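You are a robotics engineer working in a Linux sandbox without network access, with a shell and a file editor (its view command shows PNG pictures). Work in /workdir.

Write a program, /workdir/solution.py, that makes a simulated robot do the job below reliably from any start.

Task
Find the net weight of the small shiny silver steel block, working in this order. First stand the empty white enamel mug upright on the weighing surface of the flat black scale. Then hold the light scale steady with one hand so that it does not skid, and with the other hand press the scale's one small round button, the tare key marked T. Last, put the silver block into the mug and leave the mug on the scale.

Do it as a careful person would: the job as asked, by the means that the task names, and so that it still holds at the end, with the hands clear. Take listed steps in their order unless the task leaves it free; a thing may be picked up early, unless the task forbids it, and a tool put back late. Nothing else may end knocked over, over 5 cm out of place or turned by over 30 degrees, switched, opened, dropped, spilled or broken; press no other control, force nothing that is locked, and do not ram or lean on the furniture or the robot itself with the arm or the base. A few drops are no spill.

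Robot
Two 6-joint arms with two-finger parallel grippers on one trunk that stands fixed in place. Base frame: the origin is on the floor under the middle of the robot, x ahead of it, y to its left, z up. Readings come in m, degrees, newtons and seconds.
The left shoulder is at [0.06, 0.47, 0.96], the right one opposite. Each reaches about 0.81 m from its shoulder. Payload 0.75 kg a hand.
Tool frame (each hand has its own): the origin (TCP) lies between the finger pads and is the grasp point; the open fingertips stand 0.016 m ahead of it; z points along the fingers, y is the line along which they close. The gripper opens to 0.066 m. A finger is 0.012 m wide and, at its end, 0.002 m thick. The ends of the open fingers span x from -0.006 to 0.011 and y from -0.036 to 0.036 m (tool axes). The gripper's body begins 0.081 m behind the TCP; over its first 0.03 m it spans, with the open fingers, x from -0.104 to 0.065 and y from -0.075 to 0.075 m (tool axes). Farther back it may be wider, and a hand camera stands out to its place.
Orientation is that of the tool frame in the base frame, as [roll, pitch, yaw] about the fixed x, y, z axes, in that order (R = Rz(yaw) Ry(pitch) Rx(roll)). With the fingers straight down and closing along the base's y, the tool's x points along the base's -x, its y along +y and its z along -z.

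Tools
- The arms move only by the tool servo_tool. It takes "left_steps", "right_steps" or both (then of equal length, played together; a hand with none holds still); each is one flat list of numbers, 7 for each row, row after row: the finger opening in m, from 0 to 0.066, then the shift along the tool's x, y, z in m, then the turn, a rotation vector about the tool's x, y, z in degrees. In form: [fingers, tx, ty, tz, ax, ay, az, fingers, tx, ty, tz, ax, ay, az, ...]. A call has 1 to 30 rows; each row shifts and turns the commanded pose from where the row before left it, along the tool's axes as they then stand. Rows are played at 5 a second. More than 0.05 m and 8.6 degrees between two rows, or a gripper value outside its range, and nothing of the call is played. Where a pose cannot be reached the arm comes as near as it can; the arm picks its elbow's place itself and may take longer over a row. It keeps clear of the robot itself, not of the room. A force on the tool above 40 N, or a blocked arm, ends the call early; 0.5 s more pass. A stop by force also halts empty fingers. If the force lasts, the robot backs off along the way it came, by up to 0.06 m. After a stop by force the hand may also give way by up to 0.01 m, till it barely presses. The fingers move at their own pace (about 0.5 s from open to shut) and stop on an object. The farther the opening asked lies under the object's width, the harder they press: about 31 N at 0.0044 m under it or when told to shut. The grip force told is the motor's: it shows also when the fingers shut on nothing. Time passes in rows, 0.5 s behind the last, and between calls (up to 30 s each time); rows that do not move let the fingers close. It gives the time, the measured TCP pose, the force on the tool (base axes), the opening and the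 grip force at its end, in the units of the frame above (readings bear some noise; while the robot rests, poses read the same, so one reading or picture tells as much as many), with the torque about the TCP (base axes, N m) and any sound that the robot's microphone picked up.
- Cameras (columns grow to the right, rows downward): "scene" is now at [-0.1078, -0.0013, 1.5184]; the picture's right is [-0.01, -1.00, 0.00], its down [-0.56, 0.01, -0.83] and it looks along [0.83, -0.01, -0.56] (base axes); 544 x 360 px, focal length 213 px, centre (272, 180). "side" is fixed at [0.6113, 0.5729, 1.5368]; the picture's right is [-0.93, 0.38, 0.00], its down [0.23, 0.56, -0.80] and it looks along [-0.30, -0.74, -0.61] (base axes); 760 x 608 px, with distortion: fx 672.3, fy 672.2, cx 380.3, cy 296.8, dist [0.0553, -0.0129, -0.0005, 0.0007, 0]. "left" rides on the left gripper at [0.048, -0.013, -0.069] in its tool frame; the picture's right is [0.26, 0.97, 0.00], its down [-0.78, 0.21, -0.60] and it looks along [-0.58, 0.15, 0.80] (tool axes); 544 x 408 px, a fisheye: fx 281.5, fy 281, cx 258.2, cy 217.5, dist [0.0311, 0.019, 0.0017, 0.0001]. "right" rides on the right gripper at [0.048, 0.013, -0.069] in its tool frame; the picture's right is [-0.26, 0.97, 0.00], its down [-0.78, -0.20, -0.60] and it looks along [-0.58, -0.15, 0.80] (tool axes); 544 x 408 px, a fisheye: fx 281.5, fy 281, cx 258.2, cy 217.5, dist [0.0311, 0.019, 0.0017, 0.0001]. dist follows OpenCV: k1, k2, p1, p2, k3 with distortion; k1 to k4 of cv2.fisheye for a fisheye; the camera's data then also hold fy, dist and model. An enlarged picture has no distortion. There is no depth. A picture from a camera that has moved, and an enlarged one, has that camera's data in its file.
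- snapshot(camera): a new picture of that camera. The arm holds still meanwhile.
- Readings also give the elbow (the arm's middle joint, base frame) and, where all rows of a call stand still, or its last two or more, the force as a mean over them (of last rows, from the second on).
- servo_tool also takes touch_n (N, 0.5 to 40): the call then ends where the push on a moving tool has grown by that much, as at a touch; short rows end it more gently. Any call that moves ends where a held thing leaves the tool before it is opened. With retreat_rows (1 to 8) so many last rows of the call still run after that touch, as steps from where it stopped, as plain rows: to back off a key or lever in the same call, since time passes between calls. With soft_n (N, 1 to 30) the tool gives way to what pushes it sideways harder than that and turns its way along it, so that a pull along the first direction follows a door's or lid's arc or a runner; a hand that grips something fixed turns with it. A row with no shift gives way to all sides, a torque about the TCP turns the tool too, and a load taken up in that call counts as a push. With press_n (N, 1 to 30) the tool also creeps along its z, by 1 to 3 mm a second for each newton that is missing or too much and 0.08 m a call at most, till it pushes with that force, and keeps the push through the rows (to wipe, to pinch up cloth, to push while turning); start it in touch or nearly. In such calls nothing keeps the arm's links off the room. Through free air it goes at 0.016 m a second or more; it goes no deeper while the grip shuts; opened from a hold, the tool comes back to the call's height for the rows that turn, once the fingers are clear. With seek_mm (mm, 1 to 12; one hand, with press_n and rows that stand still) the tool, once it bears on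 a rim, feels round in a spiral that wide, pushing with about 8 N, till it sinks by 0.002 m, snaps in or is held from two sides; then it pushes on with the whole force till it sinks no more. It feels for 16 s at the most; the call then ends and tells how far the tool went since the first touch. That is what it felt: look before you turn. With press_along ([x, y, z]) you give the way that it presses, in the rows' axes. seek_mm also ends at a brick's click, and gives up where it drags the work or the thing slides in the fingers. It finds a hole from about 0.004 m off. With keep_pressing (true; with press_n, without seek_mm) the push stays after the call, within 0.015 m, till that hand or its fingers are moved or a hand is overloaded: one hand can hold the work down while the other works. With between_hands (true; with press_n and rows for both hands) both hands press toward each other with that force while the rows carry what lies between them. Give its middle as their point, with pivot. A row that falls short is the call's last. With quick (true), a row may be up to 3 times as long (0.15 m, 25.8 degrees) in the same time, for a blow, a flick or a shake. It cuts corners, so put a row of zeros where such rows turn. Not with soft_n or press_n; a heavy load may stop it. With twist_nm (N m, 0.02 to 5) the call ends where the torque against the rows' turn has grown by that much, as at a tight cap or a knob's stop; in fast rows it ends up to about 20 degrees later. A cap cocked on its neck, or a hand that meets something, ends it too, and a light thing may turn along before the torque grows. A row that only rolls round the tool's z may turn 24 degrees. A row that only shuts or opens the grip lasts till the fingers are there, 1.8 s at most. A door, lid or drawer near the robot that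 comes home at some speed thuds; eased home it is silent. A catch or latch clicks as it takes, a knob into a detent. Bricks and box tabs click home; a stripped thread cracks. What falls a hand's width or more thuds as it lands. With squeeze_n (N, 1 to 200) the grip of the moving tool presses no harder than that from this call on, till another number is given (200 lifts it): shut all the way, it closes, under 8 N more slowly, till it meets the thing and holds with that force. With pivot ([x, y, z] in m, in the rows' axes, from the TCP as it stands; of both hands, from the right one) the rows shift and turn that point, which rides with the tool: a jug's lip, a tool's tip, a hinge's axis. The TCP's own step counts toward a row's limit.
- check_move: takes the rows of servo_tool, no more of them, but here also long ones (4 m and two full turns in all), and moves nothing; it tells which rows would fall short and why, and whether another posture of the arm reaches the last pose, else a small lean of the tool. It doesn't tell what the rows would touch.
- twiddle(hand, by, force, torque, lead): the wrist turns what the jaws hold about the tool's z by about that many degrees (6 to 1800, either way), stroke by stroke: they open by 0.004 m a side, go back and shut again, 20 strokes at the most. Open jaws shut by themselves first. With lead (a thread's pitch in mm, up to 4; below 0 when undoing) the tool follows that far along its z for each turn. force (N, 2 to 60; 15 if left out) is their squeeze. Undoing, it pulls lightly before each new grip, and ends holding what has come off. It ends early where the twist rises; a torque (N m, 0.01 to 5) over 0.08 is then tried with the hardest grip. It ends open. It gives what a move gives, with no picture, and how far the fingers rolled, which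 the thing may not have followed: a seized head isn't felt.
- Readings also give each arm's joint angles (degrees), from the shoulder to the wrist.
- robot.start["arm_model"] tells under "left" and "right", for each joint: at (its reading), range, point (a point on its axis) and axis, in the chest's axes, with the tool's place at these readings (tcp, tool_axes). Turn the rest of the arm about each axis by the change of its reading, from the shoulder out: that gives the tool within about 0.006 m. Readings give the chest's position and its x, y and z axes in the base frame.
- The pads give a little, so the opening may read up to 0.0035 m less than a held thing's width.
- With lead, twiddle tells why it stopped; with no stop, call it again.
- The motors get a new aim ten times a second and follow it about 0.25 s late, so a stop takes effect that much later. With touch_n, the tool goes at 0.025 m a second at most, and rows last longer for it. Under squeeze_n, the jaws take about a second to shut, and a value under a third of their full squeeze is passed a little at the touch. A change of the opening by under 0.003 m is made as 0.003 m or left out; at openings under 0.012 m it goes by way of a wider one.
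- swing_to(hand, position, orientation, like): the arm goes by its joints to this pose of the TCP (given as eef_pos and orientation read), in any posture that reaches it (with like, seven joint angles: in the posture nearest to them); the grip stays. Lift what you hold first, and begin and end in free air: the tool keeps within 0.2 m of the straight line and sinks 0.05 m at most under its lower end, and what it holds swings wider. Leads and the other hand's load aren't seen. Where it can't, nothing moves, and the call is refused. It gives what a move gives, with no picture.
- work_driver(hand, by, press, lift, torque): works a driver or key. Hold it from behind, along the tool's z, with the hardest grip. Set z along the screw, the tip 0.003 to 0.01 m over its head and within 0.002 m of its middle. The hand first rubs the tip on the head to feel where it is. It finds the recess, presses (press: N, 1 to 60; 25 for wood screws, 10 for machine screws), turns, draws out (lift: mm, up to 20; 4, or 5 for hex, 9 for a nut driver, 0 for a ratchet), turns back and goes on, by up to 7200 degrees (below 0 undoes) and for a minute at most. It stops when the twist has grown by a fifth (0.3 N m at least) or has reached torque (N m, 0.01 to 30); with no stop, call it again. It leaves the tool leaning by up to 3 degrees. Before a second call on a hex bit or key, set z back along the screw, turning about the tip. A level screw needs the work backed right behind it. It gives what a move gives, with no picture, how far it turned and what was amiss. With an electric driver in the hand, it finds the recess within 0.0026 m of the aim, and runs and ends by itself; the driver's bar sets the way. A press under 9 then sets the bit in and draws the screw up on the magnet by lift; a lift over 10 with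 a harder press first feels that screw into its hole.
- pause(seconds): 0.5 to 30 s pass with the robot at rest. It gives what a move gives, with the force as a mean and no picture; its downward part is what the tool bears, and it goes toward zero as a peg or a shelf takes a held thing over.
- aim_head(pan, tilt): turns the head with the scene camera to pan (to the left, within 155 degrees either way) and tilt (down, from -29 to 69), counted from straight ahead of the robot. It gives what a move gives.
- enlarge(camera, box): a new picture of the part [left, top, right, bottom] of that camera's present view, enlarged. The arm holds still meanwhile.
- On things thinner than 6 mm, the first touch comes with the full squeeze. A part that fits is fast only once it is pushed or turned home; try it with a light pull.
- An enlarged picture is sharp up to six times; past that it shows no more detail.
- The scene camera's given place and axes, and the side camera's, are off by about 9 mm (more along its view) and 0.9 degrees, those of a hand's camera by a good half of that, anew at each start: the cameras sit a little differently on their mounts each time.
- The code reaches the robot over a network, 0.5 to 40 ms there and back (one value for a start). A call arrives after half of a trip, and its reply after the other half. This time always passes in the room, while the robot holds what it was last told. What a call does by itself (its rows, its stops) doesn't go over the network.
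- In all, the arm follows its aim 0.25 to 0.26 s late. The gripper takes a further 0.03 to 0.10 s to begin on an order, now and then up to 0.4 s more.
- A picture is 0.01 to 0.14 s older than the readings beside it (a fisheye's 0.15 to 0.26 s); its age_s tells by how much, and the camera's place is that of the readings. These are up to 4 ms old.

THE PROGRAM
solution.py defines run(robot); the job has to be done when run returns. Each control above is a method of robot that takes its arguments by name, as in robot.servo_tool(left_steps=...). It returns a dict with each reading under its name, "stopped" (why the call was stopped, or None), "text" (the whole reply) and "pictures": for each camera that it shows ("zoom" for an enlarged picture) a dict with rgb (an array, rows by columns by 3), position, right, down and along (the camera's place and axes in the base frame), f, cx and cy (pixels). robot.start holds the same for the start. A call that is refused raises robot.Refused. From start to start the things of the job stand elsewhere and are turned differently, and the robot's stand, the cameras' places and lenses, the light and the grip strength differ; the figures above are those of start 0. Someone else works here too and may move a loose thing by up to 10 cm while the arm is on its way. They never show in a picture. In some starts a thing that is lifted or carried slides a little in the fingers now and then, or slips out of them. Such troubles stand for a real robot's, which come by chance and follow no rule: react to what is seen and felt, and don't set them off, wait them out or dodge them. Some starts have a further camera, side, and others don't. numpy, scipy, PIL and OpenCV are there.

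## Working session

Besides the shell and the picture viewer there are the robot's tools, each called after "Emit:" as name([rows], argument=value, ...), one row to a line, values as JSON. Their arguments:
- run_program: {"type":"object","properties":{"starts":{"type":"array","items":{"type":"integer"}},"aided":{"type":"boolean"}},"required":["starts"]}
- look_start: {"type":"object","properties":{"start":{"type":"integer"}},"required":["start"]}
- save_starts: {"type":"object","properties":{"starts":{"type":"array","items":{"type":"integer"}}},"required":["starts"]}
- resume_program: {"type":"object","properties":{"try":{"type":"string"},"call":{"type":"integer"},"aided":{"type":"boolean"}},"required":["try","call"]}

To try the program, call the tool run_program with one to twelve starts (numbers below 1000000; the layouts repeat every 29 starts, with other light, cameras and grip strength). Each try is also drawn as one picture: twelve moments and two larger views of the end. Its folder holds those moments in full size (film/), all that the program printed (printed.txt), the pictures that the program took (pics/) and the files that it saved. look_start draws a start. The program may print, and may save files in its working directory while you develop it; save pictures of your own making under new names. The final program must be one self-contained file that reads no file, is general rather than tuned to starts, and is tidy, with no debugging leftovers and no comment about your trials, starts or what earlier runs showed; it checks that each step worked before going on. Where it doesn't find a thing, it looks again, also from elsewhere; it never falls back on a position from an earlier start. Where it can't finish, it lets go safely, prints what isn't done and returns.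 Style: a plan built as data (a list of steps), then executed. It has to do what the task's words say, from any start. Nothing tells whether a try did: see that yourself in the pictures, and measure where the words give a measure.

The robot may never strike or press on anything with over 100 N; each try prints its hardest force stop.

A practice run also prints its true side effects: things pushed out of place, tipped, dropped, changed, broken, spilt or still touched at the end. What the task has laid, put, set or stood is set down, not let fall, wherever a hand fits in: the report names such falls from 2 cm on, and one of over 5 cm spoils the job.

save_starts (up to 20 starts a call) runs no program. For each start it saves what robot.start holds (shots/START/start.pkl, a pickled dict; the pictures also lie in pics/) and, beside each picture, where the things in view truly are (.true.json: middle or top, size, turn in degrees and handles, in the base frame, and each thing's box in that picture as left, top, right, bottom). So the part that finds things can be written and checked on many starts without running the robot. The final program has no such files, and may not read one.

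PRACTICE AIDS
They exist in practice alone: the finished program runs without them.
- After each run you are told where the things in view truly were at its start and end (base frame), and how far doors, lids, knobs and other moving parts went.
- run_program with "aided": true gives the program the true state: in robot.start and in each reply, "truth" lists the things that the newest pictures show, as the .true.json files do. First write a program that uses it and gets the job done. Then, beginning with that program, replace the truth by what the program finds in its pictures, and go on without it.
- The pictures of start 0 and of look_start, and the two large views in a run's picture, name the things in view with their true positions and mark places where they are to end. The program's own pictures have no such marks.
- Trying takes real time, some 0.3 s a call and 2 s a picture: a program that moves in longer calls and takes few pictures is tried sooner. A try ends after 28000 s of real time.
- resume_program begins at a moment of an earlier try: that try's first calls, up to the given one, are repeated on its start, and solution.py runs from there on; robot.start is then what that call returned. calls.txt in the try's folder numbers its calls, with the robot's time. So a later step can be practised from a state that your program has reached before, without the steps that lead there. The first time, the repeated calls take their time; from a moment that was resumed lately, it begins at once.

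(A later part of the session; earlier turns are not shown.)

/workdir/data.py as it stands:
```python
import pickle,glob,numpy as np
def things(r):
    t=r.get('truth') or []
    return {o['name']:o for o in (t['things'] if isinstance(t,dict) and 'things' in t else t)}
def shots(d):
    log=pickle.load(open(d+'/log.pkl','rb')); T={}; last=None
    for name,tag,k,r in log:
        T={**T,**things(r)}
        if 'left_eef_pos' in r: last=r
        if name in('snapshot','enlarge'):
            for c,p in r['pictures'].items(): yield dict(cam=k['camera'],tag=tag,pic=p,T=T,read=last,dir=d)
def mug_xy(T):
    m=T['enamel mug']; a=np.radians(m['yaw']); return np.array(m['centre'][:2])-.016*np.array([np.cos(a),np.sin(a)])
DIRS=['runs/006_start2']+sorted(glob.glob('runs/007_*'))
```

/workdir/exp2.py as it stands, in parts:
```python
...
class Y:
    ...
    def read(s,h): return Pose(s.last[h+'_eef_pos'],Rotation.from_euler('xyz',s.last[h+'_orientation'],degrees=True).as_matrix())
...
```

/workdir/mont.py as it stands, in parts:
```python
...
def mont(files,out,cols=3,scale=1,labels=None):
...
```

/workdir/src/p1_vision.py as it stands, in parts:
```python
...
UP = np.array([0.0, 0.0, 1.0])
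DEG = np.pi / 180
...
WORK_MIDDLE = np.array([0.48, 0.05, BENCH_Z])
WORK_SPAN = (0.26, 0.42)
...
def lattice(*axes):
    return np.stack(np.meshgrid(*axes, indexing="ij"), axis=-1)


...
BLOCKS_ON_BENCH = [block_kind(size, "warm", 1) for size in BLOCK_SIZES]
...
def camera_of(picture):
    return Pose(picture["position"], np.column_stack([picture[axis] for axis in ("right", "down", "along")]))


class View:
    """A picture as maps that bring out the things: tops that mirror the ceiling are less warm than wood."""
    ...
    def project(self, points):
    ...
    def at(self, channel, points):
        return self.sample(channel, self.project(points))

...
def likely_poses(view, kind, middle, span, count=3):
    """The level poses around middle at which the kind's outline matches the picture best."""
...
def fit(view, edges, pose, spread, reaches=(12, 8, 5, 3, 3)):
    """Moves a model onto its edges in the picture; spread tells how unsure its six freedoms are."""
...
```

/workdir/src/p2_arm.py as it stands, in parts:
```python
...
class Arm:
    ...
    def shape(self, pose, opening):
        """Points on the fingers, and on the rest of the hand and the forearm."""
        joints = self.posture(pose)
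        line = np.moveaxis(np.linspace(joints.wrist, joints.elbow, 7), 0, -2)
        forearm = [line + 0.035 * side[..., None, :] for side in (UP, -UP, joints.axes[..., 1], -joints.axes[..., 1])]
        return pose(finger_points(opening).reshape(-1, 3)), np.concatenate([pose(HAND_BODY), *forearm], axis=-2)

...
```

View /tmp/a.png

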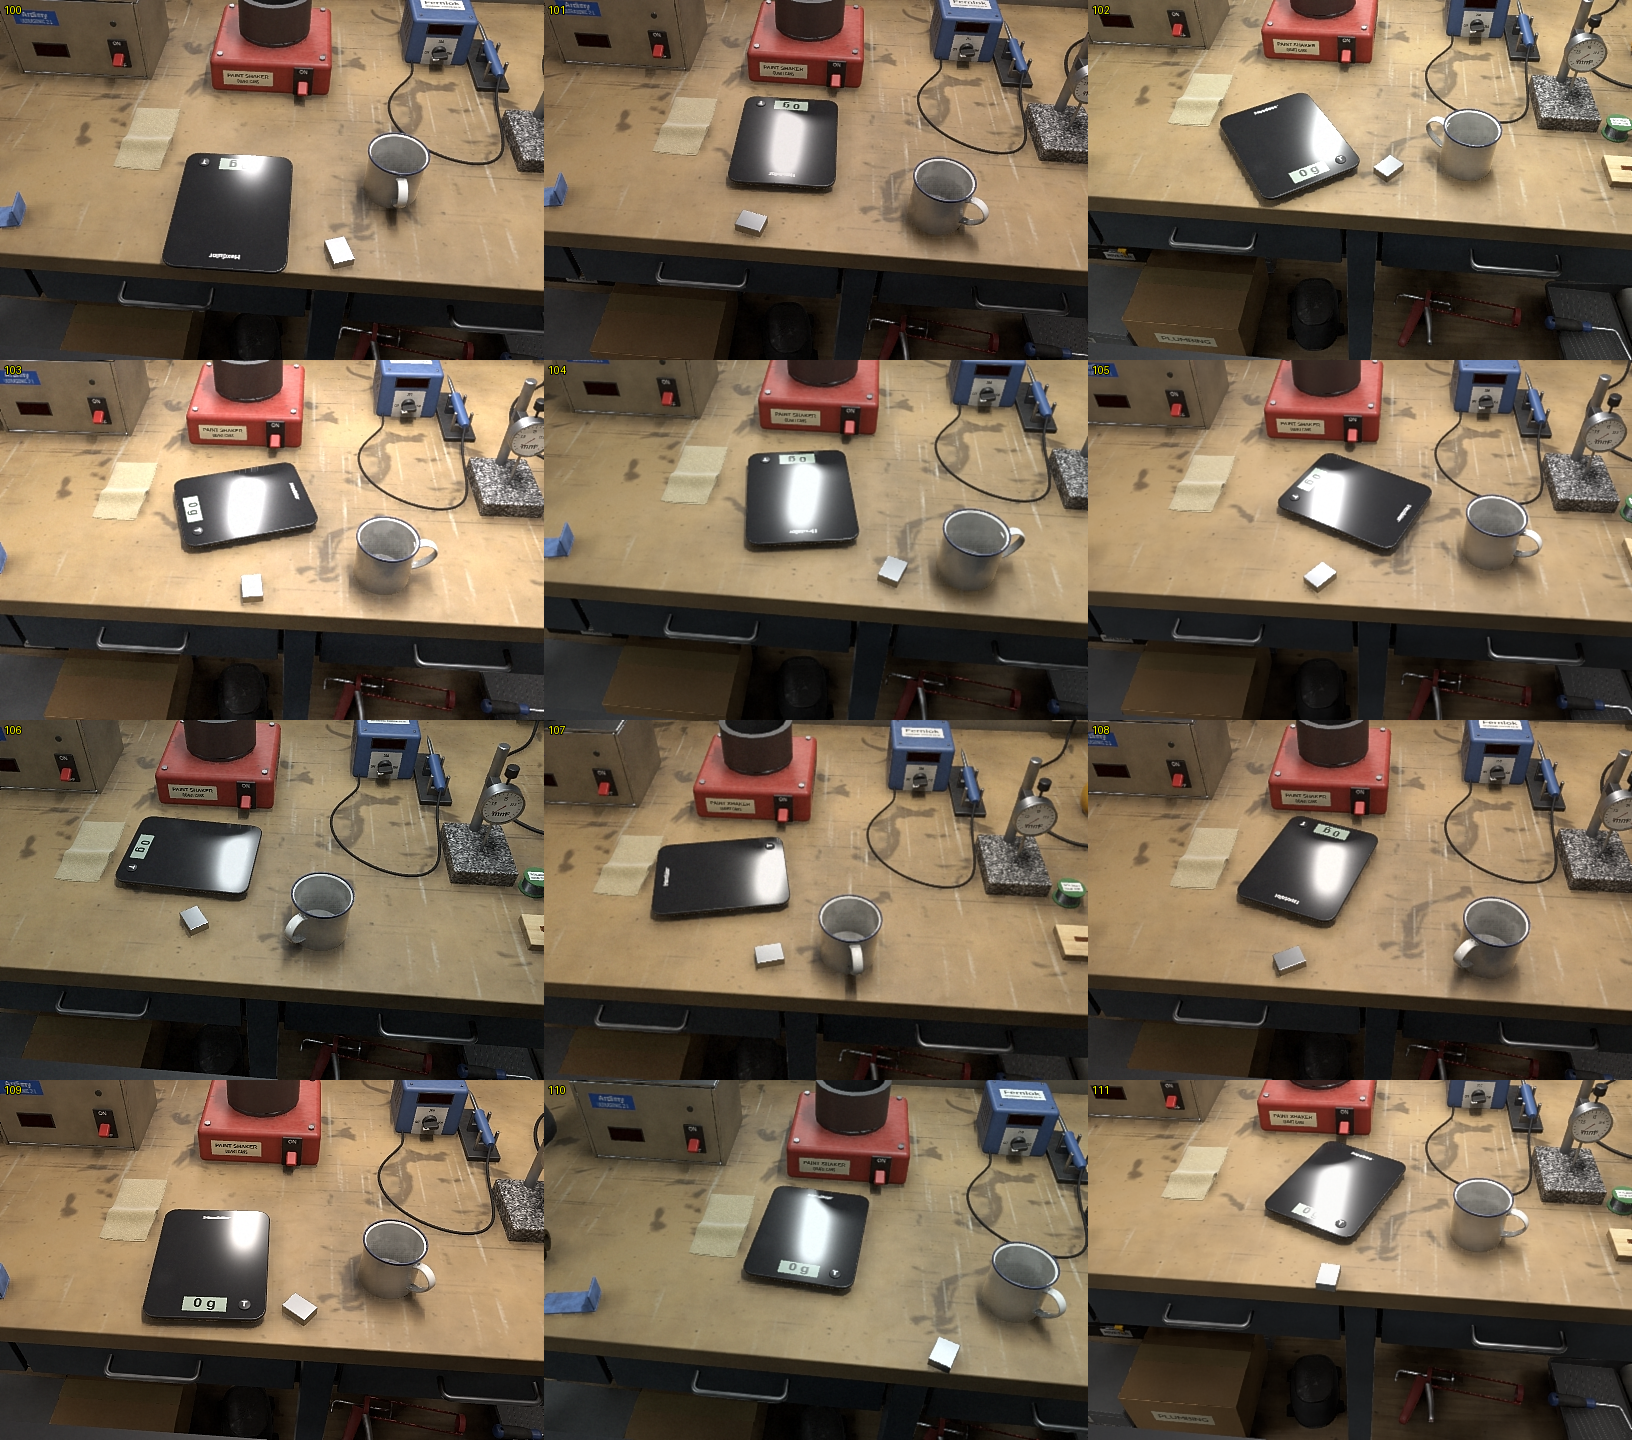

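```bash
cd /workdir; cat > t3.py <<'EOF'
exec(open('src/p1_vision.py').read())
from data import *; from mont import mont
ims=[]
for d in DIRS[1:]:
    for s in shots(d):
        if s['tag']!='wide': continue
        v=View(s['pic'],camera_of(s['pic']))
        rgb = cv2.GaussianBlur(s['pic']["rgb"].astype(np.float32), (0, 0), 0.8) + 8
        v.maps['red']=np.log(rgb[...,0]/rgb[...,1])
        g=WORK_MIDDLE+lattice(np.arange(-.12,.15,.01),np.arange(-.35,.35,.01),[0])[:,:,0]
        w0,r0,l0=[np.nanmedian(v.at(c,g)) for c in('warm','red','light')]
        wood=(v.maps['warm']>.55*w0)&(np.abs(v.maps['red']-r0*v.maps['warm']/w0)<.12)&(v.maps['light']>.4*l0)
        print(d[-3:],'%.2f %.2f %.2f'%(w0,r0,l0))
        im=s['pic']['rgb'].copy(); im[~wood]=im[~wood]//2+np.array([0,0,120],'uint8')
        ims.append(im)
        if d[-3:]=='110':
            for p in likely_poses(v,BLOCKS_ON_BENCH[0],WORK_MIDDLE+UP*.015,WORK_SPAN,8): print(p.p,p.yaw/DEG, fit(v,BLOCKS_ON_BENCH[0].edges,p,[.02,.02,.002,.002,.002,.1],(4,3,3))[1:3])
mont(ims,'/tmp/a.png',3,.8,[d[-3:] for d in DIRS[1:]])
EOF
python3 t3.py
```

```text
100 0.39 0.15 0.62
101 0.39 0.16 0.59
102 0.35 0.12 0.69
103 0.35 0.14 0.79
104 0.34 0.12 0.61
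105 0.36 0.14 0.66
106 0.30 0.09 0.54
107 0.39 0.15 0.59
108 0.40 0.16 0.60
109 0.42 0.17 0.61
110 0.32 0.09 0.54
[ 0.7035 -0.058   0.915 ] 0.0 (np.float64(0.7045454545454546), np.int64(31))
[ 0.2865 -0.1375  0.915 ] 150.0 (np.float64(0.7272727272727273), np.int64(32))
[ 0.723  -0.0595  0.915 ] 160.0 (np.float64(0.6590909090909091), np.int64(29))
[ 0.66  -0.049  0.915] 0.0 (np.float64(0.5909090909090909), np.int64(26))
[0.2205 0.0875 0.915 ] 89.99999999999999 (np.float64(0.7045454545454546), np.int64(31))
[ 0.66   -0.0625  0.915 ] 170.0 (np.float64(0.7954545454545454), np.int64(35))
[0.2205 0.1565 0.915 ] 89.99999999999999 (np.float64(0.5681818181818182), np.int64(25))
[0.684 0.014 0.915] 19.999999999999996 (np.float64(0.4318181818181818), np.int64(19))
111 0.39 0.15 0.66
```

View /tmp/a.png

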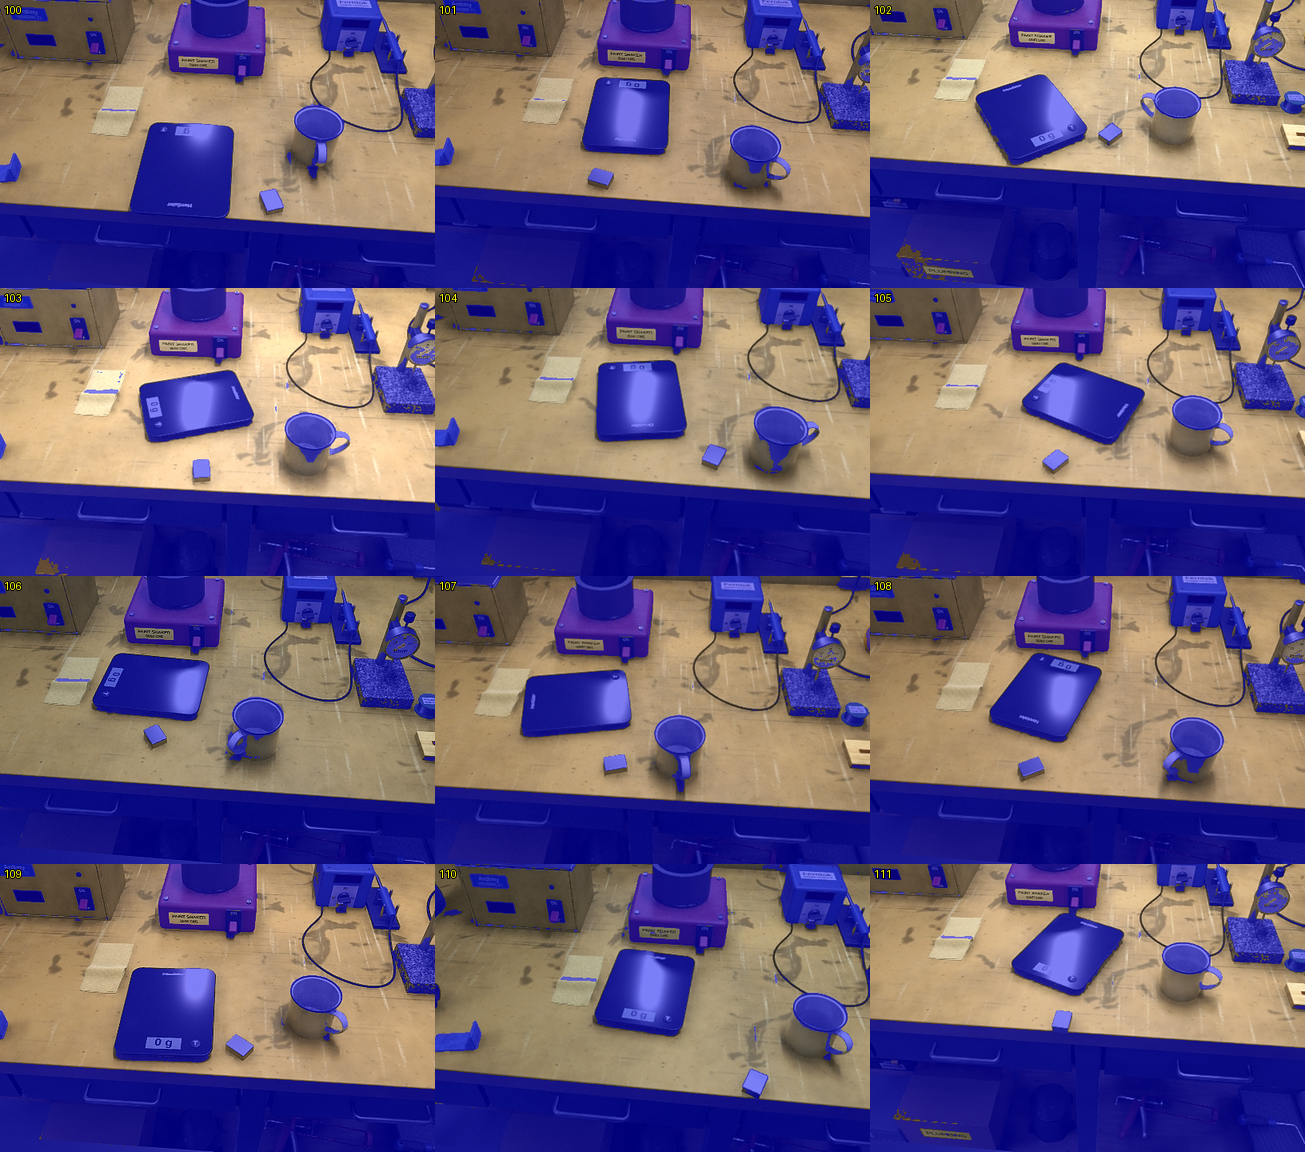

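```bash
cd /workdir; cat > t3.py <<'EOF'
exec(open('src/p1_vision.py').read())
from data import *; from mont import mont
ims=[];lab=[]
for d in DIRS+sorted(glob.glob('runs/011*')):
    for s in shots(d):
        if s['tag'] not in('block','block near') or s['cam']=='scene': continue
        v=View(s['pic'],camera_of(s['pic'])); u=v.project(np.array(s['T']['steel spacer block']['centre'])).astype(int)
        im=np.pad(s['pic']['rgb'],((100,100),(100,100),(0,0)))[u[1]+20:u[1]+180,u[0]+20:u[0]+180]
        if im.shape[:2]==(160,160): ims.append(im); lab.append(d[-3:]+s['cam'][0])
mont(ims,'/tmp/a.png',8,1,lab)
EOF
python3 t3.py
```

```text
(no output)
```

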